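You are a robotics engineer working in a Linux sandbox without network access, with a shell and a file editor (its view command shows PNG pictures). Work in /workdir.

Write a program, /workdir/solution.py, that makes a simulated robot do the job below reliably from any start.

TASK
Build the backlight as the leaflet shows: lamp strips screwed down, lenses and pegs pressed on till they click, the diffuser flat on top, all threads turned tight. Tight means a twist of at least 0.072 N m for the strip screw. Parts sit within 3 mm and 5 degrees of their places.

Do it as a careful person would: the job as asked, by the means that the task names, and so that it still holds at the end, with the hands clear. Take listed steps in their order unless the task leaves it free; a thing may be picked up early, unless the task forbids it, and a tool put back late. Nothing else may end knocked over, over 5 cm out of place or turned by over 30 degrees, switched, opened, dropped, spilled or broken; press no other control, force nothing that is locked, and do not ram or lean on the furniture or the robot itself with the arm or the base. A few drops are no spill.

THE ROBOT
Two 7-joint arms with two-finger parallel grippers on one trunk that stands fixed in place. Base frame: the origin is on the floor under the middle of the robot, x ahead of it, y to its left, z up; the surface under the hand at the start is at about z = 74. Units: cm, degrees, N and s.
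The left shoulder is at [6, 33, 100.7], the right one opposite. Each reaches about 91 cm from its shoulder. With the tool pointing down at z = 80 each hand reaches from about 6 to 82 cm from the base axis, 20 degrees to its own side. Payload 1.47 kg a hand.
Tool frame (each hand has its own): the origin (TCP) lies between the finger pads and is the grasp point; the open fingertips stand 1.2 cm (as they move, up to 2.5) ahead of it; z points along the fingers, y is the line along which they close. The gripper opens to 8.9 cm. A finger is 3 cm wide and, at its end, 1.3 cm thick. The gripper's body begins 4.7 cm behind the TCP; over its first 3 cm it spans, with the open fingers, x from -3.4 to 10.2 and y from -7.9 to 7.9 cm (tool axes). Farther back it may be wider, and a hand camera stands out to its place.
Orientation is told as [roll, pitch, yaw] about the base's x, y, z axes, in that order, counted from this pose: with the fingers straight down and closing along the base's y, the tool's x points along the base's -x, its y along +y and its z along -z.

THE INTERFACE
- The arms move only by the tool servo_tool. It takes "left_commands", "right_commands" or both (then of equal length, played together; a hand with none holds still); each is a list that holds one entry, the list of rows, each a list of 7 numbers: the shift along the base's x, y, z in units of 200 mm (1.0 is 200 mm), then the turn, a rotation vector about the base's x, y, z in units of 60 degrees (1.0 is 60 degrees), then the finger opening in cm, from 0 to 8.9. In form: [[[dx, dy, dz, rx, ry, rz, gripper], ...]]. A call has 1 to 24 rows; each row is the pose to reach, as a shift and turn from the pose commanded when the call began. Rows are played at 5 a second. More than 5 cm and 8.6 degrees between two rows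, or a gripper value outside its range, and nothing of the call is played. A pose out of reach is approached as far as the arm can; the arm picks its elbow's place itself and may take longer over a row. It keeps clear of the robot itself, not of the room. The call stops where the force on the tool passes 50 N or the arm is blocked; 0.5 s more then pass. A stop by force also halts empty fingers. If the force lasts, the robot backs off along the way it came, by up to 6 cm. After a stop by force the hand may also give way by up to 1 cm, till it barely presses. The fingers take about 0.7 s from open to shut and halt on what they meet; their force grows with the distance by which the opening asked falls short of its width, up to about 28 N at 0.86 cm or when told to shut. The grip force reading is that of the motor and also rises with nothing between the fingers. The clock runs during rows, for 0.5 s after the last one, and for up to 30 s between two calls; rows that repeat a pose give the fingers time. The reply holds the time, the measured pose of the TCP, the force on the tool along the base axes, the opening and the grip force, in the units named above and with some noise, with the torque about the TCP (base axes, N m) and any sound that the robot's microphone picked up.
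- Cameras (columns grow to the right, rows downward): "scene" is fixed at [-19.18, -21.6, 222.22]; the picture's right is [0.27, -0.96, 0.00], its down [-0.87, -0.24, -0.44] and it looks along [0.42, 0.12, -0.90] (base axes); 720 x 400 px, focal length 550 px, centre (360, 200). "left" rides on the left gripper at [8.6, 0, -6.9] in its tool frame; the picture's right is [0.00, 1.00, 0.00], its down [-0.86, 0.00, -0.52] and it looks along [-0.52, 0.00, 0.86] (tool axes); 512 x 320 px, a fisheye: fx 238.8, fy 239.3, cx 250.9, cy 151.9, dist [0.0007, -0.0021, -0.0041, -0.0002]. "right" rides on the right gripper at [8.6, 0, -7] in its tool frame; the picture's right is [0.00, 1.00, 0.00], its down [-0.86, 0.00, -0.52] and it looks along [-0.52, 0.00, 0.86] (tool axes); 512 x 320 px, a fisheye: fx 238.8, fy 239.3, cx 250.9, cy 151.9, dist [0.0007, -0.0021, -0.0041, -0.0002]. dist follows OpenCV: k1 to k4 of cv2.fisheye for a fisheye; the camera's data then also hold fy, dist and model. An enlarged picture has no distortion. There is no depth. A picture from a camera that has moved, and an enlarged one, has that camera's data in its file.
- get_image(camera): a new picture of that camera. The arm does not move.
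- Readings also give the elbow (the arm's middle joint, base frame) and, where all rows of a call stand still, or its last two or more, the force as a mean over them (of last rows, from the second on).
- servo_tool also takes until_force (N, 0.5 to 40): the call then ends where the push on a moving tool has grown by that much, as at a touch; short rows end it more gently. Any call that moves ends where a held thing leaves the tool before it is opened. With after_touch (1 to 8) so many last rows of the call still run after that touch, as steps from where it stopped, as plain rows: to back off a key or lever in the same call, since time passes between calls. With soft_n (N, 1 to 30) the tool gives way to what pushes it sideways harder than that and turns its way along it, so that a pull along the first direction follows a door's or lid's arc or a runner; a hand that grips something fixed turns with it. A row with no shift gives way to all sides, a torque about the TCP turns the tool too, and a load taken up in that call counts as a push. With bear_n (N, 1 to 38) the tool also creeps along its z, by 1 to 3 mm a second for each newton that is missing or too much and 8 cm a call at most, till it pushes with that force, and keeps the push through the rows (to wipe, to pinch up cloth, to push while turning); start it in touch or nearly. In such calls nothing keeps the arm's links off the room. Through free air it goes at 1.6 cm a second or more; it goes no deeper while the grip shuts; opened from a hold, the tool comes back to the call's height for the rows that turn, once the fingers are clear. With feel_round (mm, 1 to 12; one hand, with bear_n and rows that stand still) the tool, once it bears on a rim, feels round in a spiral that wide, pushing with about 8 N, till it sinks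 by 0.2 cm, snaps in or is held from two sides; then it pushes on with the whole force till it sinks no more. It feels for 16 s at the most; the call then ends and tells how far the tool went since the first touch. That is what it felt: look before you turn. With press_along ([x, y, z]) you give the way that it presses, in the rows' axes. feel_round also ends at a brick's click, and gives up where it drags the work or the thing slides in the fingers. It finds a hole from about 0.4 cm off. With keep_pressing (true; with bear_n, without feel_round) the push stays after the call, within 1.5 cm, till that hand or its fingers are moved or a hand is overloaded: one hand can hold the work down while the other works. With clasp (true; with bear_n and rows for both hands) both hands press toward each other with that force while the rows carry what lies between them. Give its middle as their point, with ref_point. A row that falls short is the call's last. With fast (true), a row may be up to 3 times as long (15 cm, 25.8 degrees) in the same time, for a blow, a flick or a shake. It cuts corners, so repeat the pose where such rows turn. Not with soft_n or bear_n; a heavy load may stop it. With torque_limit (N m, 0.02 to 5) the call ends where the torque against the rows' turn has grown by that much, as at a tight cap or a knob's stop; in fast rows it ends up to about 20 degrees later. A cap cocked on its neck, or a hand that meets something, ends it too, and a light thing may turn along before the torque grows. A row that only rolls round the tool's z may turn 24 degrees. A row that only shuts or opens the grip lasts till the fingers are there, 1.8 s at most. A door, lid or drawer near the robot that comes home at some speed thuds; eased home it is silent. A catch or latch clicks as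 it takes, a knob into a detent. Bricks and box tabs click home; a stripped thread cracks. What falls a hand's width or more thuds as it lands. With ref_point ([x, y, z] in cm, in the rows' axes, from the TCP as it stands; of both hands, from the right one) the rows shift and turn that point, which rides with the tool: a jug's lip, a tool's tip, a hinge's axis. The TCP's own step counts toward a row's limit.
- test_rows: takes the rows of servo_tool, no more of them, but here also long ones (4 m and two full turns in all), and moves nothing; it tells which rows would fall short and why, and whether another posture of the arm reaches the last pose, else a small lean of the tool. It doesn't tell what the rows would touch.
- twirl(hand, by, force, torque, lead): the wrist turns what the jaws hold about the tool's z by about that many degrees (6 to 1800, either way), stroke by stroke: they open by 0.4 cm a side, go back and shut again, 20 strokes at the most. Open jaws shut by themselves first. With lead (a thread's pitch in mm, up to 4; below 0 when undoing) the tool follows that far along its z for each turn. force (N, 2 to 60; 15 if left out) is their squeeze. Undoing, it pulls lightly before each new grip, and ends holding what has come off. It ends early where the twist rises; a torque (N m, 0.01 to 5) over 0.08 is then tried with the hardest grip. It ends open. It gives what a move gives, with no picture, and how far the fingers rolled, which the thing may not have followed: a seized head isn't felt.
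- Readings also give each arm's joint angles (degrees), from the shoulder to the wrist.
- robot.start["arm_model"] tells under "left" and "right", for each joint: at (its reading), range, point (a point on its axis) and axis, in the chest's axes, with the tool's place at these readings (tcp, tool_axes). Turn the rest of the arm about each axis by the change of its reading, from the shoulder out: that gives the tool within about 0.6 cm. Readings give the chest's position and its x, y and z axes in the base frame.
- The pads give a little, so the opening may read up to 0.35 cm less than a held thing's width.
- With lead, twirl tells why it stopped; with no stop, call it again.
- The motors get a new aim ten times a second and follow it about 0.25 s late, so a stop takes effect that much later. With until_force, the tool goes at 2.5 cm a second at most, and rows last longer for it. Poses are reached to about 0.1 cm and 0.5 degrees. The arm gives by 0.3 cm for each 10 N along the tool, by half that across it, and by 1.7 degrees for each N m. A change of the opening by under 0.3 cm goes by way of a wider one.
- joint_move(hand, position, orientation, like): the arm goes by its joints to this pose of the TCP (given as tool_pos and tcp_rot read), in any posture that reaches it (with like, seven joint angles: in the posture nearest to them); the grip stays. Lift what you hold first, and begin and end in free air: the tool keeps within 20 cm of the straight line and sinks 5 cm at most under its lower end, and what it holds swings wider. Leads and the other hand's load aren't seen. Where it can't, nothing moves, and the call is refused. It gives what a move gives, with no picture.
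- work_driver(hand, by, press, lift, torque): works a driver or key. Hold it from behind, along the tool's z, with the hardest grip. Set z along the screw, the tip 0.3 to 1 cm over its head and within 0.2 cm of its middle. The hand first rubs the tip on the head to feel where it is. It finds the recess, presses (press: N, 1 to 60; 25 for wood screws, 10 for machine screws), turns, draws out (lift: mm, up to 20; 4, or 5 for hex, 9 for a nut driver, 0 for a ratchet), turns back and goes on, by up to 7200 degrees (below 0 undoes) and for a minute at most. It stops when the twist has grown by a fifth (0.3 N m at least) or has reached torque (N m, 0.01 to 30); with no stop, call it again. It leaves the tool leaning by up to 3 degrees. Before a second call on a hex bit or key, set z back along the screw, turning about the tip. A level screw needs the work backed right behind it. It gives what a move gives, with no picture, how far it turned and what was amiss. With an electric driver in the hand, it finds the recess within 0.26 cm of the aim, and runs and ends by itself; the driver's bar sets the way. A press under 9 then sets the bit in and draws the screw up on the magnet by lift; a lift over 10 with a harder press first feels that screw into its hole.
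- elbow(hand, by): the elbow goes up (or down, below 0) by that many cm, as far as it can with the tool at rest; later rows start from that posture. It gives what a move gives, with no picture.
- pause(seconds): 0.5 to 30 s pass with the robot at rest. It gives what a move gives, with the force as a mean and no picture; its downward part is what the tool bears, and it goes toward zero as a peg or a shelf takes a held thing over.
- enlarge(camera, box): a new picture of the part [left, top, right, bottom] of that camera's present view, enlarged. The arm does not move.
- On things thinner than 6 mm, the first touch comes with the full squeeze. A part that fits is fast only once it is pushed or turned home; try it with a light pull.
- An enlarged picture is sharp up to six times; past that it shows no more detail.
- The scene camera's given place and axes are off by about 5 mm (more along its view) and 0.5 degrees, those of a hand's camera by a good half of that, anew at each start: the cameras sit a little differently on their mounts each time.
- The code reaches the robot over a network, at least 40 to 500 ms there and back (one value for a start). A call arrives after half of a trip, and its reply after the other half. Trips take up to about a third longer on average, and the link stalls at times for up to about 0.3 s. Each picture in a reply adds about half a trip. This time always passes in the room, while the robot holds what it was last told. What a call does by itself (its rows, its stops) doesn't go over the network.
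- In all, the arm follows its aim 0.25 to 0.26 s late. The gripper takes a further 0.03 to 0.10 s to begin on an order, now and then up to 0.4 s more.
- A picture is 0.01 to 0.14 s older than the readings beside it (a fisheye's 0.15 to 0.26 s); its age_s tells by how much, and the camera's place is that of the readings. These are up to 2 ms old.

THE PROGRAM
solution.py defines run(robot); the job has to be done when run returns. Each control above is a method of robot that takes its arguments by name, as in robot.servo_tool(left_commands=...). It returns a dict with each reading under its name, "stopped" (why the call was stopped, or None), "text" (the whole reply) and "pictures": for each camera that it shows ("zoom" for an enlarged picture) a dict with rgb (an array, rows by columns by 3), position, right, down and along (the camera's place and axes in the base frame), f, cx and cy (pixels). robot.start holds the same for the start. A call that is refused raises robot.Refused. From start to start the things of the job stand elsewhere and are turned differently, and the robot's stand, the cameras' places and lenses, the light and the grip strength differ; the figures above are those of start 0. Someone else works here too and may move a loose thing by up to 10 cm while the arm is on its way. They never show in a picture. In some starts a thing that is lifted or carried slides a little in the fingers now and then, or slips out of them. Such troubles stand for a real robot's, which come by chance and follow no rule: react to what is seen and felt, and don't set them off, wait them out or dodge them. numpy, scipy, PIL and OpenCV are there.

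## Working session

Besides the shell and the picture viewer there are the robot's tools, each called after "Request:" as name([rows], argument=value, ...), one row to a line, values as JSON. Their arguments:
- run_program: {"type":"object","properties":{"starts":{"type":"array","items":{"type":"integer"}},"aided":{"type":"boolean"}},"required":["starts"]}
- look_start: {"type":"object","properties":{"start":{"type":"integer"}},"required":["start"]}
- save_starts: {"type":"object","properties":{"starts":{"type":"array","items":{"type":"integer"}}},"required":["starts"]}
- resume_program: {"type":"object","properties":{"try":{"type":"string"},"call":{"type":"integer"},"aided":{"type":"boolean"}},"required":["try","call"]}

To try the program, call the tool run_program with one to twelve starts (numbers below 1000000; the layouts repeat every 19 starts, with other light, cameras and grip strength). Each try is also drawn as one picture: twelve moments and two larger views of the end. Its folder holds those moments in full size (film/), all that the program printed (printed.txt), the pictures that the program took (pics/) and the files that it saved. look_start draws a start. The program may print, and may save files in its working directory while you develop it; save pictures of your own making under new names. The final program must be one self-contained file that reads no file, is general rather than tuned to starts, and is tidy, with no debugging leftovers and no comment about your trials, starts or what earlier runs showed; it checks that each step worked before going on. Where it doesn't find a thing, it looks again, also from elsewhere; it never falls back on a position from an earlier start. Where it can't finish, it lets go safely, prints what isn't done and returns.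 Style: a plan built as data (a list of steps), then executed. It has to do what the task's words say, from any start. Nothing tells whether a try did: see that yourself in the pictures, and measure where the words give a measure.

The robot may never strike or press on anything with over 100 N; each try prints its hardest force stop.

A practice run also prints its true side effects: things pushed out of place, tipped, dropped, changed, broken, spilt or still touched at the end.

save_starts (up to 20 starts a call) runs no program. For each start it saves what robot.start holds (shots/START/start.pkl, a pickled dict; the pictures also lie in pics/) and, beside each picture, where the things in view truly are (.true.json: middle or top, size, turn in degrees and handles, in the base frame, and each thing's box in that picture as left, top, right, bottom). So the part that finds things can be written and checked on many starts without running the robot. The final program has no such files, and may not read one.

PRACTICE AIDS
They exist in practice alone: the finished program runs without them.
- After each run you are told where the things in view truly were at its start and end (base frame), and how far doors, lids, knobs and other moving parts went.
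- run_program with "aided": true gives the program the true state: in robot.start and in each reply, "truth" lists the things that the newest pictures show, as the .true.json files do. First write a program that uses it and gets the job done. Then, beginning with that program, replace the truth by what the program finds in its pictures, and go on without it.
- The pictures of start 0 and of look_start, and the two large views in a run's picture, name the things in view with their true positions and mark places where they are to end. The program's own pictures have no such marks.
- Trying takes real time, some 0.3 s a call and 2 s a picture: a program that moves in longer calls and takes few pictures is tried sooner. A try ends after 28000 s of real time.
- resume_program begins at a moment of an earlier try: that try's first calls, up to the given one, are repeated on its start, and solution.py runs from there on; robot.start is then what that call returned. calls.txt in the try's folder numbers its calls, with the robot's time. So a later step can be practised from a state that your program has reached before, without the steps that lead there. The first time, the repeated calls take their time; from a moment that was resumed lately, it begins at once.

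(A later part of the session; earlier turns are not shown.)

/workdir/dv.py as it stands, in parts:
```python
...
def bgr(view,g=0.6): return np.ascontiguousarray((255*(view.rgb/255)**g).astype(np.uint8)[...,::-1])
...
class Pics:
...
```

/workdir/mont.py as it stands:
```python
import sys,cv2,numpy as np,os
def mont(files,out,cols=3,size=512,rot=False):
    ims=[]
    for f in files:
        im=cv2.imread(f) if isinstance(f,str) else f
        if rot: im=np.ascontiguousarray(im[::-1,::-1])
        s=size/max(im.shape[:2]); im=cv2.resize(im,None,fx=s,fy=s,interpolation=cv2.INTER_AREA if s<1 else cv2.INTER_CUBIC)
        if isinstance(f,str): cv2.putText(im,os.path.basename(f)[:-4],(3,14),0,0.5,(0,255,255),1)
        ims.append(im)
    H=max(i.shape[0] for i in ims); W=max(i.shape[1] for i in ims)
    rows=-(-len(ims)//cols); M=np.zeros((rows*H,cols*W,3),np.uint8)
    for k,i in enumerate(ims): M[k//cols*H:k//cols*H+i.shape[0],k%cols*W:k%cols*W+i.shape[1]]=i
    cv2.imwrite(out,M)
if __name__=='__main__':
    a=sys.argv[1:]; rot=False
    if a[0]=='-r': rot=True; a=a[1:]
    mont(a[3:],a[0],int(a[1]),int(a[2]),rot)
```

```bash
cd /workdir && cat src/final/c_arm.py src/final/d_job.py
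```

```text
# ---------------------------------------------------------------- an arm

OPEN = 8.9
FINGER_HALF_WIDTH, FINGER_THICKNESS = 1.6, 0.9
FLIP = np.diag([1.0, -1.0, -1.0])


def tip_length(opening):
    """How far the fingertips stand ahead of the TCP."""
    return 5.5 * np.sqrt(1 - ((opening - 1.8) / 11) ** 2) - 3.0


def downward(at, yaw):
    """The tool pointing down, with its camera on the side toward `yaw`."""
    return Frame(at, turn(Z * yaw) @ FLIP)


class Arm:
    """Moves one arm. A pose is x, y, z, roll, pitch and a yaw that counts the wrist's windings."""

    WRIST_RANGE = 155  # either way, with the tool pointing down

    def __init__(self, robot, side):
        self.robot, self.side, self.sign = robot, side, 1 if side == "left" else -1
        self.shoulder = np.array([6.0, 33.0 * self.sign, 100.7])
        self.fix = np.zeros(6)  # the correction of its camera's mounting
        self.winding = 0  # where the yaw's range is centred, counted from straight outward
        self.grip = OPEN
        self.load = self.held = None  # the shape in the fingers, and its frame in the tool's
        self.clicked = False
        self.read(robot.start)
        self.eye = View(robot.get_image(camera=side)["pictures"][side])
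        self.eye.camera = self.tool.inverse() @ self.eye.camera

    def read(self, reply):
        self.reply = reply  #D
        at, angles, joints, self.opening = (
            reply[f"{self.side}_{name}"] for name in ("tool_pos", "tcp_rot", "joint angles", "opening"))
        turned = Rotation.from_euler("xyz", angles, degrees=True).as_matrix()
        self.tool = Frame(at, turned @ np.diag([-1.0, 1.0, -1.0]))
        self.pose = self.pose_of(self.tool, self.sign * joints[6])
        self.clicked |= "heard: snap" in reply["text"]

    def outward(self, point):
        return bearing(point - self.shoulder)

    def pose_of(self, tool, winding=None):
        roll, pitch, yaw = Rotation.from_matrix(tool.axes @ FLIP).as_euler("xyz", degrees=True)
        middle = self.outward(tool.at) + (self.winding if winding is None else winding)
        return np.r_[tool.at, roll, pitch, wrap(yaw, middle)]

    def margin(self, *points):
        """By how much the worst of these points lies within the reach of the upright tool."""
        distance = apart(points, self.shoulder)
        return min(distance.min() - 23, 71 - distance.max())

    def can_face(self, tool):
        return abs(wrap(tool.yaw - self.outward(tool.at))) < self.WRIST_RANGE

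    def rows(self, poses):
        turns = Rotation.from_euler("xyz", np.array(poses)[:, 3:], degrees=True)
        turns = turns * Rotation.from_euler("xyz", self.pose[3:], degrees=True).inv()
        shifts = np.array(poses)[:, :3] - self.pose[:3]
        rows = np.c_[shifts / 20, turns.as_rotvec(degrees=True) / 60, [self.grip] * len(poses)]
        return {f"{self.side}_commands": [rows.tolist()]}

    def servo(self, poses, **options):
        """Plays one call; tells whether it ended at the force or the torque that was asked."""
        try:
            reply = self.robot.servo_tool(**self.rows(poses), **options)
        except self.robot.Refused as refusal:
            raise Mishap(f"the {self.side} arm's move was refused: {refusal}")
        self.read(reply)
        self.say(options) if options or reply["stopped"] or "heard" in reply["text"] else None  #D
        if self.load and self.opening < self.grip + 0.2:
            self.load = None
            raise Mishap(f"the {self.side} hand lost what it held")
        check(not reply["stopped"] or "asked" in reply["stopped"], reply["stopped"])
        return bool(reply["stopped"])

    def follow(self, stops, step=4.5, swing=8.0, rest=1, **options):
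        """Goes through these poses; tells whether it ended early, as `options` ask."""
        while True:
            poses = [self.pose]
            for stop in stops:
                change = stop - poses[-1]
                count = max(0.5, np.linalg.norm(change[:3]) / step, abs(change[3:]).sum() / swing)
                poses += list(np.linspace(poses[-1], stop, int(np.ceil(count)) + 1)[1:])
            poses = poses[1:] + poses[-1:] * rest
            batch, stops = (poses, []) if len(poses) <= 24 else (poses[:20], poses[20:len(poses) - rest])
            if self.servo(batch, **options):
                return True
            miss = batch[-1] - self.pose
            check(np.linalg.norm(miss[:3]) < 2 and abs(wrap(miss[3:])).max() < 20,
                  f"the {self.side} arm fell short")
            if not stops:
                return False

    def move(self, *tools, **options):
        return self.follow([self.pose_of(tool) for tool in tools], **options)

    def shift(self, vector, **options):
        return self.follow([self.pose + np.r_[vector, 0, 0, 0]], **options)

    def route(self, tool, height):
        """Up to `height` at least, across without coming close to the shoulder, and down."""
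        end = self.pose_of(tool)
        start, over = self.pose.copy(), end.copy()
        start[2] = over[2] = max(start[2], end[2], height)
        middle = (start + over) / 2
        wanted = min(32, apart([start, over], self.shoulder).mean())
        middle[:3] += heading(self.outward(middle[:3])) * max(0, wanted - apart(middle, self.shoulder))
        return [start, middle, over, end]

    def travel(self, tool, height, grip=None):
        self.grip = self.grip if grip is None else grip
        self.follow(self.route(tool, height), rest=2)

    def reaches(self, *tools):
        """Asks the robot whether the arm can go to the first pose and on through the others."""
        stops = [self.pose, *self.route(tools[0], 0), *map(self.pose_of, tools[1:])]
        poses = [pose for a, b in zip(stops, stops[1:]) for pose in np.linspace(a, b, 4)[1:]]
        reply = self.robot.test_rows(**self.rows(poses))
        log("   test", reply["text"][:300]) if "would fall short" in reply["text"] else None  #D
        return "would fall short" not in reply["text"]

    def settle(self, tool, within=0.05):
        """Creeps onto the pose, since the joints stick a little."""
        for _ in range(6):
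            miss = self.pose_of(tool) - self.pose
            if np.linalg.norm(miss * [1, 1, 0.5, 0.05, 0.05, 0.1]) < within:
                break
            self.follow([self.pose + 0.6 * miss], rest=0)
        log("   settled", _, self.pose_of(tool) - self.pose)  #D
        check(np.linalg.norm(tool.at - self.tool.at) < 0.25, f"the {self.side} arm is held up")

    def set_grip(self, opening):
        self.grip = opening
        self.servo([self.pose] * 3)

    def grasp(self, shape, frame, width):
        """Shuts on the thing at `frame`, which the fingers then centre."""
        self.held = self.tool.inverse() @ frame
        self.held.at[1] = 0
        self.set_grip(max(0, width - 1.0))
        log("   grasp", self.opening, width, self.held.at)  #D
        if abs(self.opening - width) > 0.2:
            self.release(width + 1.0)
            raise Mishap("the fingers did not shut on the thing as they should")
        self.load = shape

    def release(self, opening):
        self.load = None
        self.set_grip(opening)

    def zoom(self, point, size):
        """An enlarged picture of about `size` cm round the point."""
        point = self.tool.local(point)
        middle, half = self.eye.project(point), max(16, size * self.eye.scale(point) / 2)
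        limits = np.tile(self.eye.rgb.shape[1::-1], 2)
        box = np.rint(np.r_[middle - half, middle + half].clip(0, limits)).astype(int)
        check((box[2:] - box[:2]).min() > 10, "the place to look at is out of sight")
        reply = self.robot.enlarge(camera=self.side, box=box.tolist())
        return View(reply["pictures"]["zoom"], self.fix)

    def peer(self, point, distance):
        """Brings the camera straight over the point, with the wrist at a comfortable place."""
        def effort(yaw):
            wrist = point - 11 * heading(yaw)
            return (max(0, abs(apart(wrist, self.shoulder) - 47) - 9) + max(0, 30 - wrist[0])
                    + abs(yaw - self.pose[5]) / 60)

        yaw = min(self.outward(point) + np.arange(-120, 121, 15), key=effort)
        axes = turn(Z * yaw) @ turn(Y * -19) @ FLIP
        tool = Frame(point + Z * distance - axes @ self.eye.camera.at, axes)
        self.travel(tool, tool.at[2], None if self.load else OPEN)

    def park(self):
        spot = self.shoulder + [24, 22 * self.sign, 0]
        self.travel(downward(spot, self.outward(spot)), 0)


# ---------------------------------------------------------------- the workplace

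@dataclass
class Sighting:
    shape: object
    frame: Frame
    likeness: float
    blocked: list = field(default_factory=list)  # the yaws at which the fingers met something


def sight(view, shape, frame, size, least, postures=UPRIGHT):
    """The shape's frame in the square round where it is expected, or None."""
    grain = 1.6 / view.scale(frame.at)
    found = search(view, shape, [axes @ frame.axes for axes in postures], frame.at, size, grain, 0.2)
    fits = [refine([view], shape, guess, turns=[Z] * (len(postures) > 1), blurs=(2.0, 1.2))
            for _, guess in found[:3]]
    best = max(fits, key=lambda fit: view.match(shape, fit), default=None)
    note("sight", [view], shape, best, frame) if size != 2.4 else None  #D
    return best if best and view.match(shape, best) > least else None


def fit_part(views, part, frame):
    """Refines a part's frame; it is taken as upright unless leaning fits clearly better."""
    shifts = (X, Y, Z) if len(views) > 1 else (X, Y)
    if not is_upright(frame):
        return refine(views, part, frame, shifts, [Z])
    upright = refine(views, part, Frame(frame.at), shifts)
    leaning = refine(views, part, frame, shifts, (X, Y), (6.0, 3.0, 1.5))
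    gain = np.mean([view.match(part, leaning) - view.match(part, upright) for view in views])
    return leaning if leaning.tilt > 6 and gain > 0.08 else upright


def identify(view, part, point):
    """The frame of such a part near the point, however it lies, or None."""
    guesses = [guess for postures in (UPRIGHT, LEANING, LYING)
               for _, guess in search(view, part, postures, point, 2.6, 0.035, 0.3)[:1]]
    fits = [fit_part([view], part, guess) for guess in guesses]
    best = max(fits, key=lambda fit: part.likeness(view, fit) - 0.05 * (fit.tilt > 1), default=None)
    note("identify", [view], part, best)  #D
    return best if best and part.likeness(view, best) > 0.35 else None


def is_upright(frame):
    return frame.tilt < 40


def crossing(views, points):
    """The point nearest to the lines of sight from each view through its point."""
    across = [np.eye(3) - np.outer(ray, ray)
              for ray in (unit(point - view.camera.at) for view, point in zip(views, points))]
    return np.linalg.solve(sum(across), sum(a @ point for a, point in zip(across, points)))


class Bench:
    """Knows where things are, and finds them."""

    NEAR_EDGE = 17  # the robot's own stand reaches about this far ahead

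    def __init__(self, robot):
        self.robot = robot
        self.left, self.right = self.arms = Arm(robot, "left"), Arm(robot, "right")
        self.active = None
        self.table = 74.0
        self.pan = None
        self.wanted = {STRIP: len(LANES), SCREW: len(LANES), LENS: len(LANES) * len(LEDS),
                       PEG: len(PEG_HOLES)}
        self.fitted = []  # shapes, with their places in the pan
        self.sightings, self.mistaken, self.surveys = [], [], 0

    @property
    def clear_height(self):
        """The height of the TCP at which the fingers and their load pass over everything."""
        return self.table + 8.5

    def use(self, arm):
        """Parks the other arm, if that one was at work."""
        for other in self.arms:
            if other is not arm and self.active in (other, None):
                other.park()
        self.active = arm
        return arm

    def arm_for(self, *points):
        """The arm that reaches these points best; the one at work, if it does so easily."""
        return max(self.arms, key=lambda arm: min(arm.margin(*points), 5) + (arm is self.active))

    def look_down(self, point, distance, size):
        """A picture from straight above, by a hand that is empty."""
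        arm = self.arm_for(point)
        arm = self.use(self.other(arm) if arm.load else arm)
        arm.peer(point, distance)
        return arm.zoom(point, size)

    def other(self, arm):
        return self.left if arm is self.right else self.right

    def find_pan(self):
        """Finds the pan's rim in a wide view, then its holes in a close one."""
        middle = self.pan.at if self.pan else np.array([42, -12, self.table + PAN_FLOOR])
        for offset in (0, 0, 0), (0, -16, 0), (0, 16, 0), (-8, 0, 0), (10, 0, 0):
            view = self.look_down(middle + offset, 36, 46)
            pan = search(view, PAN, spun(-135, -44, 2), middle + offset, 36, 0.25, 0.25)
            if pan:
                pan = refine([view], PAN, pan[0][1], turns=[Z], blurs=(2.0, 1.2))
                note("pan", [view], PAN, pan)  #D
                if view.match(PAN, pan) > 0.5:
                    view = self.active.zoom(pan.at, 26)
                    self.pan = sight(view, PAN_MARKS, pan, 1.2, 0.3, spun(-1, 1.1, 0.5)) or pan
                    return view
        raise Mishap("the pan was not found")

    def feel_floor(self):
        """Takes the heights from a touch on the pan's floor."""
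        arm = self.use(self.arm_for(self.pan.at))
        arm.travel(downward(self.pan.at + Z * 4.5, arm.outward(self.pan.at)), self.clear_height, 0)
        check(arm.shift(Z * -4, step=0.2, until_force=3), "the pan's floor was not felt")
        floor = arm.tool.at[2] - tip_length(arm.opening)
        log("floor", floor)  #D
        arm.shift(Z * 5)
        self.table, self.pan.at[2] = floor - PAN_FLOOR, floor

    def calibrate(self, arm):
        """Corrects the mounting of the arm's camera by the pan's holes, seen from several sides."""
        self.use(arm)
        seen = []
        for along, height, side in (-4, 18, 0), (-1, 9, 0), (-6, 9, 100), (-11, 9, 0), (-6, 9, -100):
            middle = self.pan([along, 0, 0])
            arm.travel(downward(middle + Z * height, arm.outward(middle) + side), 0, OPEN)
            view = arm.zoom(middle, 17)
            for hole in PAN_HOLES:
                if view.shows(self.pan(hole), margin=30):
                    found = sight(view, HOLE, Frame(self.pan(hole)), 2.4, 0.6)
                    seen += [(view, hole, view.project(found.at))] if found else []
        check(len(seen) >= 12, f"the {arm.side} camera saw too few of the pan's holes")

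        def pan_of(x):
            return self.pan.moved([x[6], x[7], 0], Z * x[8])

        def misfits(x):
            errors = [(View(view.picture, x[:6]).project(pan_of(x)(hole)) - pixel)
                      / view.scale(self.pan(hole)) / 0.02 for view, hole, pixel in seen]
            return np.r_[np.ravel(errors), x[:6] / 0.4]

        fit = least_squares(misfits, least_squares(misfits, np.zeros(9)).x, loss="cauchy")
        log("calibrated", arm.side, len(seen), fit.x, np.sort(abs(fit.fun))[[len(fit.fun) // 2, -5, -1]] * 0.02)  #D
        check(np.median(abs(fit.fun)) < 2, f"the {arm.side} camera's pictures disagree")
        arm.fix, self.pan = fit.x[:6], pan_of(fit.x)

    def is_taken(self, shape, point):
        """Whether what is seen there is a fitted part, or something that was mistaken for one."""
        known = [(fitted, self.pan(place)) for fitted, place in self.fitted] + self.mistaken
        return any(other is shape and apart(point, at) < (3 if shape is STRIP else 0.8)
                   for other, at in known)

    def is_known(self, shape, point):
        return self.is_taken(shape, point) or any(
            s.shape is shape and apart(s.frame.at, point) < 1.3 for s in self.sightings)

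    def scan(self, spot):
        """Looks for loose things round a spot of the table, and more closely at what may be one."""
        spot = np.r_[spot[:2], self.table]
        view = self.look_down(spot, 32, 27)
        if self.wanted[STRIP]:
            for match, frame in search(view, STRIP, spun(0, 360, 2), spot + Z * 1.7, 26, 0.2, 0.5):
                if not self.is_known(STRIP, frame.at):
                    self.sightings.append(Sighting(STRIP, frame, match))
        for part in filter(self.wanted.get, (SCREW, LENS, PEG)):
            tiles = [spot + [x, y, 0.2 + part.foot] for x in (-10, 0, 10) for y in (-10, 0, 10)]
            hits = [(part.likeness(view, frame) - doubt, frame.at) for tile in tiles
                    for postures, doubt, count in ((UPRIGHT, 0, 9), (LYING[::2], 0.15, 3))
                    for _, frame in search(view, part, postures, tile, 10.2, 0.06, 0.45)[:count]]
            looked = []
            for likeness, at in sorted(hits, key=lambda hit: -hit[0]):
                fresh = not self.is_known(part, at) and all(apart(at, other) > 1.3 for other in looked)
                if likeness > 0.45 and fresh and len(looked) < 12 and at[0] > self.NEAR_EDGE:
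                    looked.append(at)
                    log("   cand", part.name, likeness, at)  #D
                    close = self.active.zoom(at, 10)
                    frame = identify(close, part, at)
                    if frame and not self.is_known(part, frame.at):
                        self.sightings.append(Sighting(part, frame, part.likeness(close, frame)))

    def survey(self):
        """Scans all of the table that the hands reach, from other places each time."""
        shift = [(0, 0), (-4, 8), (3, -8)][self.surveys % 3]
        self.surveys += 1
        self.sightings, self.mistaken = [], []
        for spot in ((33, 36), (59, 36), (59, 13), (33, 13), (33, -10), (59, -10), (59, -33), (33, -33)):
            self.scan(np.add(spot, shift))
        report(self)  #D

    def next_sighting(self, shape):
        """Of the likeliest sightings: one in the pan, where it is in the way, or the leftmost."""
        def likeliest():
            ranked = sorted((s for s in self.sightings if s.shape is shape), key=lambda s: -s.likeness)
            return [s for s in ranked[:self.wanted[shape]] if s.likeness > ranked[0].likeness - 0.3]

        if not likeliest():
            self.survey()
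        check(likeliest(), "no loose one was found")
        return max(likeliest(), key=lambda s: (self.in_pan(s.frame.at), s.frame.at[1]))

    def in_pan(self, point):
        return bool((abs(self.pan.local(point)[:2]) < PAN_HALF).all())

    def forget(self, sighting):
        self.sightings = [s for s in self.sightings if s.shape is not sighting.shape
                          or apart(s.frame.at, sighting.frame.at) > 1.3]

    def confirm(self, sighting, frame):
        """Notes where the thing is now; if it isn't there, it is not to be looked for there again."""
        if frame is None:
            self.forget(sighting)
            self.mistaken.append((sighting.shape, sighting.frame.at))
            raise Mishap("it is not where it was seen")
        sighting.frame = frame
        return frame
```

```bash
cd /workdir && cat src/final/e_steps.py src/final/f_run.py src/final/z_dev.py ed.py dv.py show.py tmp/x1.py
```

```text
# ---------------------------------------------------------------- the steps

HOVER = 3.5  # how far the hand stands back to look at what it will take or where that goes
TIGHT = 0.09  # N m
THREAD_PITCH = 0.08


def holding(frame, yaw, offset, bite):
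    """The tool that holds an upright part along its axis, `offset` from the pads' middle."""
    up = frame.axes[:, 2]
    side = unit(np.cross(up, heading(yaw)))
    part = Frame(frame.at, np.c_[np.cross(side, up), side, up])
    return part @ Frame([-offset, 0, tip_length(2) - bite], FLIP)


def back(tool, distance):
    return tool @ Frame(Z * -distance)


class Job(Bench):
    """The steps of the job. Each raises Mishap unless it has worked."""

    def get_ready(self):
        self.find_pan()
        self.feel_floor()
        for arm in self.active, self.other(self.active):
            self.calibrate(arm)

    # Strips

    def pick_strip(self, goal):
        sighting = self.next_sighting(STRIP)
        arm = self.use(self.arm_for(sighting.frame.at, goal.at))
        arm.peer(sighting.frame.at, 34)
        views = [arm.zoom(sighting.frame.at, 30)]
        strip = self.confirm(sighting, sight(views[0], STRIP, sighting.frame, 3, 0.5, spun(-3, 3.1, 0.5)))
        strip = refine(views, STRIP, strip, (X, Y, Z), [Z])
        others = [s.frame.at for s in self.sightings if s.shape is not STRIP and s.likeness > 0.6]
        holds = [Frame([along, 0, tip_length(2) - 0.42], turn(Z * side) @ FLIP)
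                 for along in (0, 1.5, -1.5, 3, -3) for side in (0, 180)]

        def crowding(hold):
            fingers = (strip @ hold)([[x, y, 0] for x in (-1, 1) for y in (-1.8, 1.8)])
            room = min((apart(fingers, other).min() for other in others), default=9)
            return max(0, 2.0 - room) + 0.02 * abs(hold.at[0])

        hold = min((hold for hold in holds if arm.can_face(strip @ hold) and arm.can_face(goal @ hold)),
                   key=crowding, default=None)
        check(hold, "the hand cannot turn the strip far enough")
        arm.travel(back(strip @ hold, HOVER), self.clear_height, STRIP_WIDTH + 0.9)
        views.append(arm.zoom(strip(hold.at * X), 12))
        near = self.confirm(sighting, sight(views[1], STRIP, strip, 1.5, 0.5))
        strip = refine(views, STRIP, Frame(crossing(views, [strip.at, near.at]), strip.axes), (X, Y, Z), [Z])
        note("strip", views, STRIP, strip)  #D
        self.reach_in(arm, strip @ hold)
        if arm.tool.at[2] > (strip @ hold).at[2] + 0.3:
            raise Mishap("the fingers met something beside the strip")
        self.forget(sighting)
        arm.grasp(STRIP, strip, STRIP_WIDTH)
        arm.shift(Z * 5, step=1.5)
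        return arm

    def lay_strip(self, lane):
        place = Frame([0, lane, STRIP_TOP])
        self.pick_strip(self.pan @ place)
        arm = self.active
        self.line_up(arm, lambda: (self.pan @ place @ arm.held.inverse()).moved(Z * (HOVER + 1)),
                     HOLE, lambda: [4.5 * np.sign(arm.held.axes[0, 0]), 0, 0], 16)
        view = arm.zoom(arm.tool(arm.held.at), 14)
        held = refine([view], STRIP, arm.tool @ arm.held, [arm.tool.axes[:, 0], arm.tool.axes[:, 1]], [Z], (6.0, 3.0, 1.5))
        note("held strip", [view], STRIP, held, arm.tool @ arm.held)  #D
        check(view.match(STRIP, held) > 0.5, "the strip has slid in the fingers")
        arm.held = arm.tool.inverse() @ held
        tool = self.pan @ place @ arm.held.inverse()
        arm.move(tool.moved(Z * 1.1), step=1.5)
        arm.settle(tool.moved(Z * 1.1))
        arm.shift(Z * -1.3, step=0.25, until_force=4)
        log("   strip height", arm.tool.at - tool.at)  #D
        check(arm.tool.at[2] < tool.at[2] + 0.5, "the strip did not go over its pins")
        arm.release(STRIP_WIDTH + 0.9)
        arm.shift(Z * 4)
        view = self.find_pan()
        strip = sight(view, STRIP, self.pan @ place, 1.5, 0.5, spun(-1.5, 1.6, 0.5))
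        check(strip, "the strip is not in the pan")
        ends = [[x, 0, 0] for x in PINS]
        log("   strip ends", apart(strip(ends), (self.pan @ place)(ends)))  #D
        check(apart(strip(ends), (self.pan @ place)(ends)).max() < 0.17, "the strip is off its pins")
        self.book(STRIP, place.at)

    # Taking a small part

    def examine(self, arm, sighting):
        """Looks at the part from straight above, and notes how it lies."""
        part, frame = sighting.shape, sighting.frame
        arm.peer(frame.at, 24)
        view = arm.zoom(frame.at, 8.5)
        found = identify(view, part, frame.at)
        self.confirm(sighting, found if found and not self.is_taken(part, found.at) else None)
        return view

    def choose_grasp(self, arm, view, sighting, grasps):
        """Of these grasps (tool frames), the one with the most free table under its fingers."""
        part, frame = sighting.shape, sighting.frame
        ground = frame.at - Z * part.foot
        behind_pan = abs(self.pan.local(frame.at)[0]) < 26 and self.pan.local(frame.at)[1] > PAN_HALF[1]
        half = part.radius + 0.5 + FINGER_THICKNESS
        corners = [[x, y, tip_length(2)] for x in (-1.6, 1.6) for y in (-half, half)]
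        swept = np.array([[x, side * y, tip_length(2)] for x in np.linspace(-1.8, 1.8, 37) for side in (-1, 1)
                          for y in np.arange(part.radius - 0.15, half + 0.2, 0.08)])

        def risk(tool):
            points = tool(swept)
            local = frame.local(points * [1, 1, 0] + Z * frame.at[2])
            outline = np.interp(local[:, 2], part.h, part.r, 0, 0) if frame.tilt > 6 else part.radius
            free = apart(local, [0, 0]) > outline + 0.2
            edges = np.sqrt(sample(view.tensor(2.0), view.project(points[free]))[:, 2])
            hand = tool([[11, -3, 0], [11, 3, 0], *[[x, y, 0] for x in (-3.4, 3.4) for y in (-8.6, 8.6)]])
            overhang = max(0, hand[:, 0].max() - frame.at[0] - 6.5) * behind_pan
            scrape = max(0, ground[2] + 0.15 - tool(corners)[:, 2].min()) * is_upright(frame)
            tried = sum(abs(wrap(2 * (tool.yaw - yaw))) < 50 for yaw in sighting.blocked)
            return (np.clip(edges - 0.04, 0, 0.25).mean() * 100 + overhang + 5 * scrape + 2 * tried
                    + 0.3 * abs(tool.local(frame.at)[0]) + abs(arm.pose_of(tool)[5] - arm.pose[5]) / 900)

        ranked = sorted(filter(arm.can_face, grasps(frame)), key=risk)
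        for tool in ranked[:24:2]:
            if arm.reaches(back(tool, HOVER), tool):
                log("   grasp yaw", tool.yaw, "offset", tool.local(frame.at)[0], "risk", risk(tool))  #D
                return tool
        raise Mishap("the hand cannot get at it")

    def reach_in(self, arm, tool):
        """From hovering to the grasp, as far as nothing is in the way."""
        inward = tool.axes[:, 2]
        if not arm.move(back(tool, 1.5), step=1.0, until_force=4):
            arm.settle(back(tool, 1.5), within=0.07)
            if not arm.move(tool, step=0.4, until_force=4):
                return arm.settle(tool, within=0.07)
        arm.shift(inward * -0.08)

    def pick_part(self, arm, sighting, view, grasps, width):
        part, views = sighting.shape, [view]
        for _ in range(3):
            frame = sighting.frame
            tool = self.choose_grasp(arm, view, sighting, grasps)
            arm.travel(back(tool, HOVER), self.clear_height, width + 1.0)
            views = [view, arm.zoom(frame.at, 6)]
            near = self.confirm(sighting, sight(views[1], part, frame, 3, 0.25))
            middle = crossing(views, [frame.at, near.at])
            check(apart(middle, frame.at) < 0.3, "it was moved while the hand came")
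            sighting.frame = fit_part(views, part, Frame(middle, frame.axes))
            note("hover", views, part, sighting.frame, frame)  #D
            if sighting.frame.axes[:, 2] @ frame.axes[:, 2] > np.cos(np.radians(5)):
                break
        tool = tool.moved(sighting.frame.at - frame.at)
        self.reach_in(arm, tool)
        if np.linalg.norm(arm.tool.at - tool.at) > 0.22:
            sighting.blocked.append(tool.yaw)
            raise Mishap("the fingers met something beside it")
        self.forget(sighting)
        arm.grasp(part, sighting.frame, width)
        arm.shift(Z * 3, step=1.5)

    def fetch(self, part, goal):
        """Gets one such part, upright, into a hand that reaches the goal."""
        def by_top(frame):
            return [holding(frame, yaw, offset, part.bite)
                    for yaw in range(0, 360, 10) for offset in (0, 0.5, -0.5, 1, -1)]

        sighting = self.next_sighting(part)
        arm = self.use(self.arm_for(sighting.frame.at, goal))
        view = self.examine(arm, sighting)
        check(is_upright(sighting.frame), "it lies on its side")
        self.pick_part(arm, sighting, view, by_top, 2 * part.radius)
        return arm

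    # Fitting a small part

    def line_up(self, arm, hover, mark, place, size):
        """Hovers over the pan and corrects the pan's place by a mark; finds it anew if it is gone."""
        for _ in range(3):
            self.use(arm).travel(hover(), self.clear_height)
            expected = Frame(self.pan(place()))
            view = arm.zoom(expected.at, size)
            found = sight(view, mark, expected, 1.6, 0.45)
            if found:
                self.pan = self.pan.moved(found.at - expected.at)
                return view
            self.find_pan()
        raise Mishap("its place in the pan was not seen")

    def bring_over(self, arm, part, place, yaw):
        """Lines the held part up with its place; gives the tool's frame with the part home."""
        def home():
            tool = downward(self.pan([*place, part.seat_z]), yaw)
            return tool.moved(-tool.axes @ arm.held.at)

        self.line_up(arm, lambda: home().moved(Z * (HOVER + 0.3)), part.mark, lambda: [*place, part.mark_z], 5)
        expected = arm.tool @ arm.held
        view = arm.zoom(expected.at, 4.5)
        held = sight(view, part, expected, 1.6, 0.3)
        check(held, "it has slid in the fingers")
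        note("held", [view], part, held, expected)  #D
        arm.held = arm.tool.inverse() @ held
        start = home().moved(Z * (part.mark_z - part.seat_z + part.foot + 0.3))
        arm.move(start, step=1.5)
        arm.settle(start, within=0.04)
        arm.clicked = False
        arm.shift(Z * (home().at[2] - start.at[2] - 0.3), step=0.15, until_force=3)
        log("   touch", arm.tool.at - home().at)  #D
        return home()

    def press_on(self, part, place):
        arm = self.fetch(part, self.pan([*place, 0]))
        yaw = min(self.pan.yaw + np.array([0, 180]), key=lambda yaw: abs(wrap(yaw - arm.outward(self.pan([*place, 0])))))
        home = self.bring_over(arm, part, place, yaw)
        for options in dict(bear_n=8), dict(bear_n=13), dict(bear_n=14, feel_round=3):
            if not arm.clicked:
                arm.servo([arm.pose] * 6, **options)
                log("   pressed", arm.tool.at - home.at)  #D
        check(arm.clicked, "it did not click")
        arm.release(2 * part.radius + 1.0)
        arm.shift(Z * 4)
        self.book(part, [*place, part.seat_z])

    def screw_down(self, lane):
        arm = self.fetch(SCREW, self.pan([0, lane, 0]))
        outward = arm.outward(self.pan([0, lane, 0]))
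        home = self.bring_over(arm, SCREW, (0, lane), outward + 110)
        hole = self.pan([0, lane, STRIP_TOP])
        last = outward - arm.WRIST_RANGE
        axis = Frame(hole)
        arm.move(*[axis @ Frame(axes=axes) @ axis.inverse() @ arm.tool for axes in spun(-20, last - arm.pose[5], -20)])
        turned, stops = outward + 110 - arm.pose[5], 0
        while stops < 2:
            check(turned < 3600, "the screw does not get tight")
            arm.release(2 * SCREW.radius + 0.8)
            height = tip_length(1) + max(0.1, 0.4 - THREAD_PITCH * turned / 360)
            first = downward(hole + Z * height, outward + arm.WRIST_RANGE)
            arm.follow([np.r_[arm.pose[:5], outward + arm.WRIST_RANGE]], swing=23)
            arm.settle(first)
            arm.set_grip(0)
            check(abs(arm.opening - 2 * SCREW.radius) < 0.15, "the screw's head is not between the fingers")
            start = arm.pose[5]
            end = np.r_[hole[:2], arm.pose[2] - 0.04, arm.pose[3:5], last]
            stops = stops + 1 if arm.follow([end], swing=23, rest=0, torque_limit=TIGHT) else 0
            turned += start - arm.pose[5]
            log("   stroke", start - arm.pose[5], turned, arm.tool.at - hole)  #D
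        arm.release(2 * SCREW.radius + 1.0)
        arm.shift(Z * 2.5)
        expected = Frame(hole + Z * SCREW.half_body)
        sight(arm.zoom(expected.at, 4), SCREW, expected, 1.2, 0.3)
        self.book(SCREW, [0, lane, SCREW.seat_z])

    def book(self, shape, place):
        self.fitted.append((shape, place))
        self.wanted[shape] -= 1

    def recover(self):
        """After a mishap: hands up, and a fresh look round where it happened."""
        arm = self.active
        if arm.load:
            arm.shift(Z * 2.5)
            arm.travel(downward(self.pan.at + Z * 5, self.pan.yaw + 180 * (not arm.can_face(downward(self.pan.at, self.pan.yaw)))), self.clear_height)
            arm.shift(Z * -3, step=0.2, until_force=2)
            arm.release(arm.opening + 1)
        arm.shift(Z * 4)
        self.scan(arm.tool.at)

    def withdraw(self):
        self.active.park()


# ---------------------------------------------------------------- the plan

ATTEMPTS = 6


def make_plan():
    """The leaflet's steps in their order: what is to be done, the step, and its arguments."""
    return [
        ("find the pan and set the cameras right", Job.get_ready, ()),
        *[("lay a lamp strip on its pins", Job.lay_strip, (lane,)) for lane in LANES],
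        *[("screw a strip down", Job.screw_down, (lane,)) for lane in LANES],
        *[("press a lens on", Job.press_on, (LENS, (x, lane))) for x in LEDS for lane in LANES],
        *[("press a peg in", Job.press_on, (PEG, (x, 0))) for x in PEG_HOLES],
    ]


def carry_out(job, task, step, arguments):
    for _ in range(ATTEMPTS):
        try:
            log("==", task, arguments[-1:])  #D
            step(job, *arguments)
            return True
        except Mishap as mishap:
            print(f"{task}: {mishap}")
            log("!! MISHAP", task, mishap)  #D
        try:
            job.recover()
        except Mishap as mishap:
            print(f"while recovering: {mishap}")
            log("!! RECOVER", mishap)  #D
    return False


def run(robot):
    robot = Recorder(robot)  #D
    job, plan = Job(robot), make_plan()
    plan = dev_plan(job, plan)  #D
    while plan and carry_out(job, *plan[0]):
        plan.pop(0)
        checkpoint(job, plan)  #D
    job.withdraw()
    for task, _, _ in plan:
        print("Not done:", task)

# ======== dev hooks
import pickle, time, os, traceback
T0=time.time(); OUT=open('out.txt','w',buffering=1); REC=None
def _r(x):
    if isinstance(x,(np.ndarray,float,np.floating)): return np.round(np.asarray(x,float),2).tolist()
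    return x
def log(*a): print(*[_r(x) for x in a],file=OUT)
class Recorder:
    def __init__(s,robot):
        global REC; REC=s
        s.r=robot; s.start=robot.start; s.Refused=robot.Refused; s.n=0; s.t=0; s.truth={}; s.last=[]; s.f=open('pics.pkl','wb'); s.k=0
    def __getattr__(s,name):
        def call(**kw):
            s.n+=1
            r=getattr(s.r,name)(**kw); s.t=r.get('time',s.t)
            for k,p in r.get('pictures',{}).items():
                if name in('enlarge','get_image'):
                    s.k+=1; p['id']=s.k; p['truth']=r.get('truth') or []
                    q=dict(p); q['rgb']=cv2.imencode('.jpg',p['rgb'],[1,97])[1]; q['side']=kw['camera']; q['fix']=FIXES.get(kw['camera'],lambda:0)()
                    pickle.dump(q,s.f); s.f.flush()
                    for t in p['truth']: s.truth[t['name'],tuple(np.round(t['centre'],0))]=t
            return r
        return call
FIXES={}
def name_of(shape): return getattr(shape,'name',None) or [k for k,v in globals().items() if v is shape][0]
TRUE={'lens':'lamp lens','peg':'support peg','screw':'strip screw','STRIP':'lamp strip','PAN':'backlight pan','PAN_MARKS':'backlight pan','DIFFUSER':'diffuser plate'}
def note(tag,views,shape,frame,expected=None):
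    n=name_of(shape); ids=[v.picture.get('id') for v in views]
    if frame is None: return log('  ',tag,n,ids,'NONE')
    with open('fits.pkl','ab') as f: pickle.dump((tag,n,ids,frame.at,frame.axes),f)
    tt=[t for t in views[-1].picture.get('truth',[]) if t['name']==TRUE.get(n) and apart(t['centre'],frame.at)<3]
    t=min(tt,key=lambda t:apart(t['centre'],frame.at)) if tt else None
    sc=[round(float(shape.likeness(v,frame) if hasattr(shape,'likeness') else v.match(shape,frame)),2) for v in views]
    log('  ',tag,n,ids,sc,frame.at,'y%.1f t%.0f'%(frame.yaw,frame.tilt),*(['d',frame.at-expected.at] if expected else []),*(['TRUE',t['centre'][:2],t['foot_top_z'],t['yaw'],t['tilt']] if t else []))
def _say(s,o):
    extra=[l for l in s.reply['text'].split('\n') if not l.startswith(('left','right','chest','time')) and 'asked' not in l]
    log('   >',s.side[0],o,s.pose,'F',np.array(s.reply[s.side+'_contact_force']),'w',s.opening,'STOP' if s.reply['stopped'] else '',*[e[:300] for e in extra])
Arm.say=_say
def report(job):
    for shape in job.wanted:
        n=name_of(shape); T=[t for t in REC.truth.values() if t['name']==TRUE[n]]
        S=sorted((s for s in job.sightings if s.shape is shape),key=lambda s:-s.likeness)
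        log('  seen',n,' '.join('%.2f%s%s'%(s.likeness,'L'*int(s.frame.tilt>40),'*' if any(apart(s.frame.at,t['centre'])<1.2 for t in T) else '(%.0f,%.0f)'%tuple(s.frame.at[:2])) for s in S[:job.wanted[shape]+6]))
        log('    true',[(*t['centre'][:2],t['foot_top_z'][0],t['tilt']) for t in T])
def state(job,plan):
    f=lambda F:(F.at.tolist(),F.axes.tolist())
    return dict(left=len(plan),table=float(job.table),pan=f(job.pan),fix=[a.fix.tolist() for a in job.arms],active=job.active.side,
      fitted=[(name_of(s),list(map(float,p))) for s,p in job.fitted],sightings=[(name_of(s.shape),f(s.frame),float(s.likeness)) for s in job.sightings],surveys=job.surveys,grips=[float(a.grip) for a in job.arms])
def checkpoint(job,plan):
    log('-- done; call',REC.n,'t',REC.t,'rt',round(time.time()-T0))
    with open('states.txt','a') as f: f.write(repr((REC.n,state(job,plan)))+'\n')
def dev_plan(job,plan):
    for a in job.arms: FIXES[a.side]=lambda a=a:a.fix.copy()
    if 'STATE' in globals():
        S=STATE; sh=lambda n:globals()[n.upper()]; F=lambda f:Frame(f[0],np.array(f[1]))
        job.table=S['table']; job.pan=F(S['pan']); job.active=getattr(job,S['active']); job.surveys=S['surveys']
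        for a,x,g in zip(job.arms,S['fix'],S['grips']): a.fix=np.array(x); a.grip=g
        for n,p in S['fitted']: job.book(sh(n),p)
        job.sightings=[Sighting(sh(n),F(f),l) for n,f,l in S['sightings']]
        plan=plan[len(plan)-S['left']:]
    return dev_filter(job,plan) if 'dev_filter' in globals() else plan
_run=run
def run(robot):
    try: _run(robot)
    except Exception: log(traceback.format_exc()); print("CRASH")
def sub(f,a,b,cnt=1):
    p='/workdir/src/final/'+f; s=open(p).read(); assert a in s,(f,a); open(p,'w').write(s.replace(a,b,cnt))
def between(f,a,b,new):
    p='/workdir/src/final/'+f; s=open(p).read(); i=s.index(a); j=s.index(b,i); open(p,'w').write(s[:i]+new+s[j:])
import sys,pickle,glob,time,os; sys.path.insert(0,'/workdir')
for _f in sorted(glob.glob('/workdir/src/final/[a-e]_*.py')): exec(compile(open(_f).read(),_f,'exec'))
from mont import mont
def log(*a): pass
def note(*a): pass
def bgr(view,g=0.6): return np.ascontiguousarray((255*(view.rgb/255)**g).astype(np.uint8)[...,::-1])
def draw(view,shape,frame,im=None,col=(0,0,255),g=0.6):
    im=bgr(view,g) if im is None else im
    P,_=shape.edges(frame.local(view.camera.at))
    for u,v in view.project(frame(P)):
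        if abs(u)<2000 and abs(v)<2000: cv2.circle(im,(int(u*16),int(v*16)),18,col,-1,cv2.LINE_AA,4)
    return im
def loadall(f):
    out=[]
    if not os.path.exists(f): return out
    with open(f,'rb') as h:
        while True:
            try: out.append(pickle.load(h))
            except Exception: return out
def rundir(run): return glob.glob(f'/workdir/runs/{run}')[0] if '_' in run else run
class Pics:
    def __init__(s,run): s.d={p['id']:p for p in loadall(rundir(run)+'/pics.pkl')}; s.fits=loadall(rundir(run)+'/fits.pkl')
    def __getitem__(s,i):
        p=dict(s.d[i]); p['rgb']=cv2.imdecode(p['rgb'],1); return View(p,p['fix'] if np.ndim(p['fix']) else np.zeros(6))
def shape_of(n): return globals()[n.upper()]
# show.py RUN cols size ids... : pictures with the fits drawn
from dv import *
P=Pics(sys.argv[1]); ims=[]
ids=[]
for a in sys.argv[4:]: ids+=list(range(int(a.split('-')[0]),int(a.split('-')[1])+1)) if '-' in a else [int(a)]
for i in ids:
    v=P[i]; im=bgr(v); tag=''
    F=[f for f in P.fits if i in f[2]]
    if F and not os.environ.get('RAW'):
        f=[f for f in F if f[2][-1]==i] or F
        f=f[-1]; draw(v,shape_of(f[1]),Frame(f[3],f[4]),im); tag=f[0]
    cv2.putText(im,f'{i} {tag}',(4,22),0,.8,(0,255,255),2); ims.append(im)
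mont(ims,'tmp/a.png',int(sys.argv[2]),int(sys.argv[3]))
def dev_filter(job,plan): return plan[:1]+[('survey',Job.survey,())]
```

```bash
cd /workdir && ls runs/017_start2 && cat runs/017_start14/out.txt | cut -c1-200 | grep -v "cand\|identify" | head -60 && python3 - <<'E'
from dv import *
for r in ['017_start2','017_start7','017_start12','017_start14']:
    P=Pics(r)
    print(r,[(i,P[i].rgb.shape[:2],round(P[i].camera.at[2],1),round(P[i].picture['f'])) for i in P.d if i>14 and P[i].picture['f']<900])
E
```

```text
calls.txt
film
film.png
fits.pkl
out.txt
pics
pics.pkl
printed.txt
solution.py
states.txt
== find the pan and set the cameras right ()
   pan PAN [3] [0.76] [40.45, -21.84, 74.88] y-86.0 t0 TRUE [40.2, -22.0] [74.0, 78.0] -86.0 0
   sight PAN_MARKS [4] [0.84] [40.48, -22.07, 74.88] y-86.3 t0 d [0.03, -0.22, 0.0] TRUE [40.2, -22.0] [74.0, 78.0] -86.0 0
   > l {'until_force': 3} [40.42, -22.03, 77.34, 0.0, 0.0, -58.3] F [0.8, 1.2, 0.1] w 0.01 STOP
floor 74.91
calibrated left 21 [0.18, -0.24, 0.35, 0.15, 0.19, -0.2, -0.29, 0.11, 0.27] [0.01, 0.02, 0.04]
calibrated right 21 [0.25, 0.28, -0.14, 0.06, -0.16, 0.17, -0.0, 0.07, -0.05] [0.01, 0.02, 0.03]
-- done; call 32 t 72.3 rt 94
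== survey ()
  seen STRIP 
    true [(44.8, 20.7, 75.6, 0), (44.8, 17.3, 75.6, 0)]
  seen screw 0.90* 0.88* 0.74(26,31) 0.57L(61,13) 0.55L(60,21) 0.51L(52,22) 0.50L(52,33) 0.48L(38,22)
    true [(41.9, 26.3, 74.0, 0), (58.4, 2.2, 74.4, 0)]
  seen lens 0.98* 0.97* 0.93* 0.93* 0.92* 0.92* 0.90* 0.80* 0.53L(32,-17) 0.50L(67,18) 0.48L(31,-39) 0.47L(67,8) 0.47L(31,-8) 0.47(66,22)
    true [(45.6, 25.3, 74.0, 0), (37.3, 24.6, 74.0, 0), (44.9, 14.3, 74.4, 0), (56.5, -3.5, 74.0, 0), (32.9, 13.7, 74.4, 0), (58.8, 23.7, 74.0, 0), (46.3, 8.4, 74.4, 0), (32.3, 1.4, 74.4, 0)]
  seen peg 0.93* 0.93* 0.86(41,12) 0.75L* 0.42(59,21)
    true [(62.4, 13.2, 73.8, 90), (55.9, -23.9, 74.0, 0), (59.8, -19.3, 74.0, 0)]
-- done; call 95 t 263.2 rt 563
017_start2 [(15, (512, 512), np.float64(106.3), 484), (25, (512, 512), np.float64(106.3), 487), (33, (512, 512), np.float64(106.3), 485), (48, (512, 512), np.float64(106.0), 482), (59, (512, 512), np.float64(106.5), 490), (62, (512, 512), np.float64(105.6), 487), (66, (512, 512), np.float64(105.6), 487), (67, (512, 512), np.float64(105.5), 486)]
017_start7 [(15, (512, 512), np.float64(105.8), 487), (25, (512, 512), np.float64(105.8), 485), (39, (512, 512), np.float64(105.8), 486), (55, (512, 512), np.float64(105.7), 484), (63, (512, 512), np.float64(105.8), 486), (72, (512, 512), np.float64(106.2), 489), (76, (512, 512), np.float64(106.0), 480), (77, (512, 512), np.float64(106.1), 482)]
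017_start12 [(15, (512, 512), np.float64(106.4), 485), (26, (512, 512), np.float64(106.4), 486), (32, (512, 512), np.float64(106.3), 483), (43, (512, 512), np.float64(106.4), 482), (55, (512, 512), np.float64(106.5), 486), (57, (512, 512), np.float64(105.6), 483), (61, (512, 512), np.float64(105.5), 481), (65, (512, 512), np.float64(105.6), 485)]
017_start14 [(15, (512, 512), np.float64(106.0), 492), (21, (512, 512), np.float64(105.3), 480), (29, (512, 512), np.float64(105.8), 489), (49, (512, 512), np.float64(105.6), 482), (55, (512, 512), np.float64(105.7), 485), (59, (512, 512), np.float64(106.4), 487), (63, (512, 512), np.float64(106.2), 482), (65, (512, 512), np.float64(106.2), 485)]
```

```bash
cd /workdir && nproc && free -g && cat mont.py && cat src/e7.py
```

```text
2
               total        used        free      shared  buff/cache   available
Mem:               3           0           3           0           0           3
Swap:              0           0           0
import sys,cv2,numpy as np,os
def mont(files,out,cols=3,size=512,rot=False):
    ims=[]
    for f in files:
        im=cv2.imread(f) if isinstance(f,str) else f
        if rot: im=np.ascontiguousarray(im[::-1,::-1])
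        s=size/max(im.shape[:2]); im=cv2.resize(im,None,fx=s,fy=s,interpolation=cv2.INTER_AREA if s<1 else cv2.INTER_CUBIC)
        if isinstance(f,str): cv2.putText(im,os.path.basename(f)[:-4],(3,14),0,0.5,(0,255,255),1)
        ims.append(im)
    H=max(i.shape[0] for i in ims); W=max(i.shape[1] for i in ims)
    rows=-(-len(ims)//cols); M=np.zeros((rows*H,cols*W,3),np.uint8)
    for k,i in enumerate(ims): M[k//cols*H:k//cols*H+i.shape[0],k%cols*W:k%cols*W+i.shape[1]]=i
    cv2.imwrite(out,M)
if __name__=='__main__':
    a=sys.argv[1:]; rot=False
    if a[0]=='-r': rot=True; a=a[1:]
    mont(a[3:],a[0],int(a[1]),int(a[2]),rot)
def heading(h): return np.array([np.cos(np.radians(h)),np.sin(np.radians(h)),0])
def padpose(arm,P,head,th,w,depth=2.3,psi=35,near=None):
    a=heading(head); b=np.cross(UP,a); th,psi=np.radians([th,psi])
    at=a*np.cos(th)-UP*np.sin(th); n=a*np.sin(th)+UP*np.cos(th); z=at*np.cos(psi)+b*np.sin(psi)
    R=np.c_[np.cross(n,z),n,z]; rpy=Rotation.from_matrix(R@DOWN).as_euler('xyz',degrees=True)
    near=head-420; rpy[2]=near+wrap(rpy[2]-near)
    return np.r_[P+n*w/2+z*(depth-tip_length(w)),rpy,w]
def run(robot):
    L,R=Arm(robot,'left'),Arm(robot,'right')
    T={t['name']:t for t in robot.start['truth']}
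    D=np.array(T['diffuser plate']['centre']); D[2]=77; h=wrap(T['diffuser plate']['yaw']+180); C=np.array(T['backlight pan']['centre']); C[2]=77.2; g=T['backlight pan']['yaw']+180
    def snap(tag):
        r=robot.get_image(camera='left'); log('   ',tag,[(t['centre'],t['yaw'],t['tilt'],t['foot_top_z']) for t in r['truth'] if 'diff' in t['name']],R.joints)
    L.move([40,15,105],[0,0,-180]); L.move([45,min(12,D[1]+55),105],[45,0,-270+0]) if False else L.move([45,D[1]+50,100],[0,-25,-270+360-360]) if False else None
    L.move([42,D[1]+52,102],[0,-15,-90])
    off=5.5
    P=D-heading(h)*17.45-heading(h+90)*off
    R.move([40,-50,100],[0,0,-200]); R.say('turn')
    pre=padpose(R,P-heading(h)*3.5+UP*8,h,35,8.9)
    R.play(R.rows([np.r_[35,-58,100,0,0,-370,8.9],pre])); R.say('pre'); snap('pre')
    R.play(R.rows([padpose(R,P-heading(h)*3.5-UP*0.0,h,30,8.9),padpose(R,P-UP*0.3,h,30,8.9)],2),until_force=6); R.say('under'); snap('under')
    def lift(phi): return P+heading(h)*31*(1-np.cos(np.radians(phi)))+UP*31*np.sin(np.radians(phi))
    R.play(R.rows([padpose(R,lift(f),h,30-f/5,8.9) for f in(1,3,6,10,15,20,25)],1.5)); R.say('lifted'); snap('lifted')
    R.play([padpose(R,lift(25),h,25,w) for w in(8,7,6,5,4,3,2,1,0.3,0,0,0)]); R.say('shut'); snap('shut')
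    R.zoom(R.pos,10,'held')
    Q=C-heading(g)*17.45-heading(g+90)*off
    def carry(f,z):
        hh=h+(g-h)*f; c=D+(C-D)*f
        return padpose(R,c-heading(hh)*(17.45*np.cos(np.radians(25)))-heading(hh+90)*off+UP*z,hh,25,0)
    R.play(R.rows([padpose(R,lift(25)+UP*7,h,25,0)],2)); R.say('up'); snap('up')
    R.play(R.rows([carry(f,20) for f in np.linspace(0,1,10)],2.5)); R.say('carried'); snap('carried')
    def down(phi,back=0): return Q+heading(g)*(34.9*(1-np.cos(np.radians(phi)))-back)+UP*34.9*np.sin(np.radians(phi))
    R.play(R.rows([padpose(R,down(25,0.5)+UP*3,g,25,0)],2)); R.say('over'); snap('over')
    R.play(R.rows([padpose(R,down(25,0.5)-UP*0,g,25,0)],1),until_force=4); R.say('set'); snap('set')
    R.play([padpose(R,down(25,0.5),g,25,w) for w in(0.5,1,2,3,4,5,6,7,8,8.9)]); R.say('open'); snap('open')
    R.play(R.rows([padpose(R,down(f,0.5),g,25+(25-f)*1.1,8.9) for f in(22,19,16,13,10,7,5)],1.5)); R.say('low'); snap('low')
    R.play(R.rows([padpose(R,down(5,0.5)-UP*k*0.6-heading(g)*k*0.85,g,50,8.9) for k in(1,2,3)],0.5),until_force=5); R.say('out'); snap('out')
    R.shift(-heading(g)*2+UP*1); R.shift([0,0,10]); snap('end')
    save(L,R)
```

```bash
cd /workdir && RAW=1 python3 - <<'E'
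from dv import *
ims=[]
for r,ids in [('017_start14',(15,21,29,49)),('017_start12',(26,32))]:
    P=Pics(r)
    for i in ids: ims.append(bgr(P[i],0.8))
mont(ims,'tmp/a.png',3,512)
E
```

```text
(no output)
```

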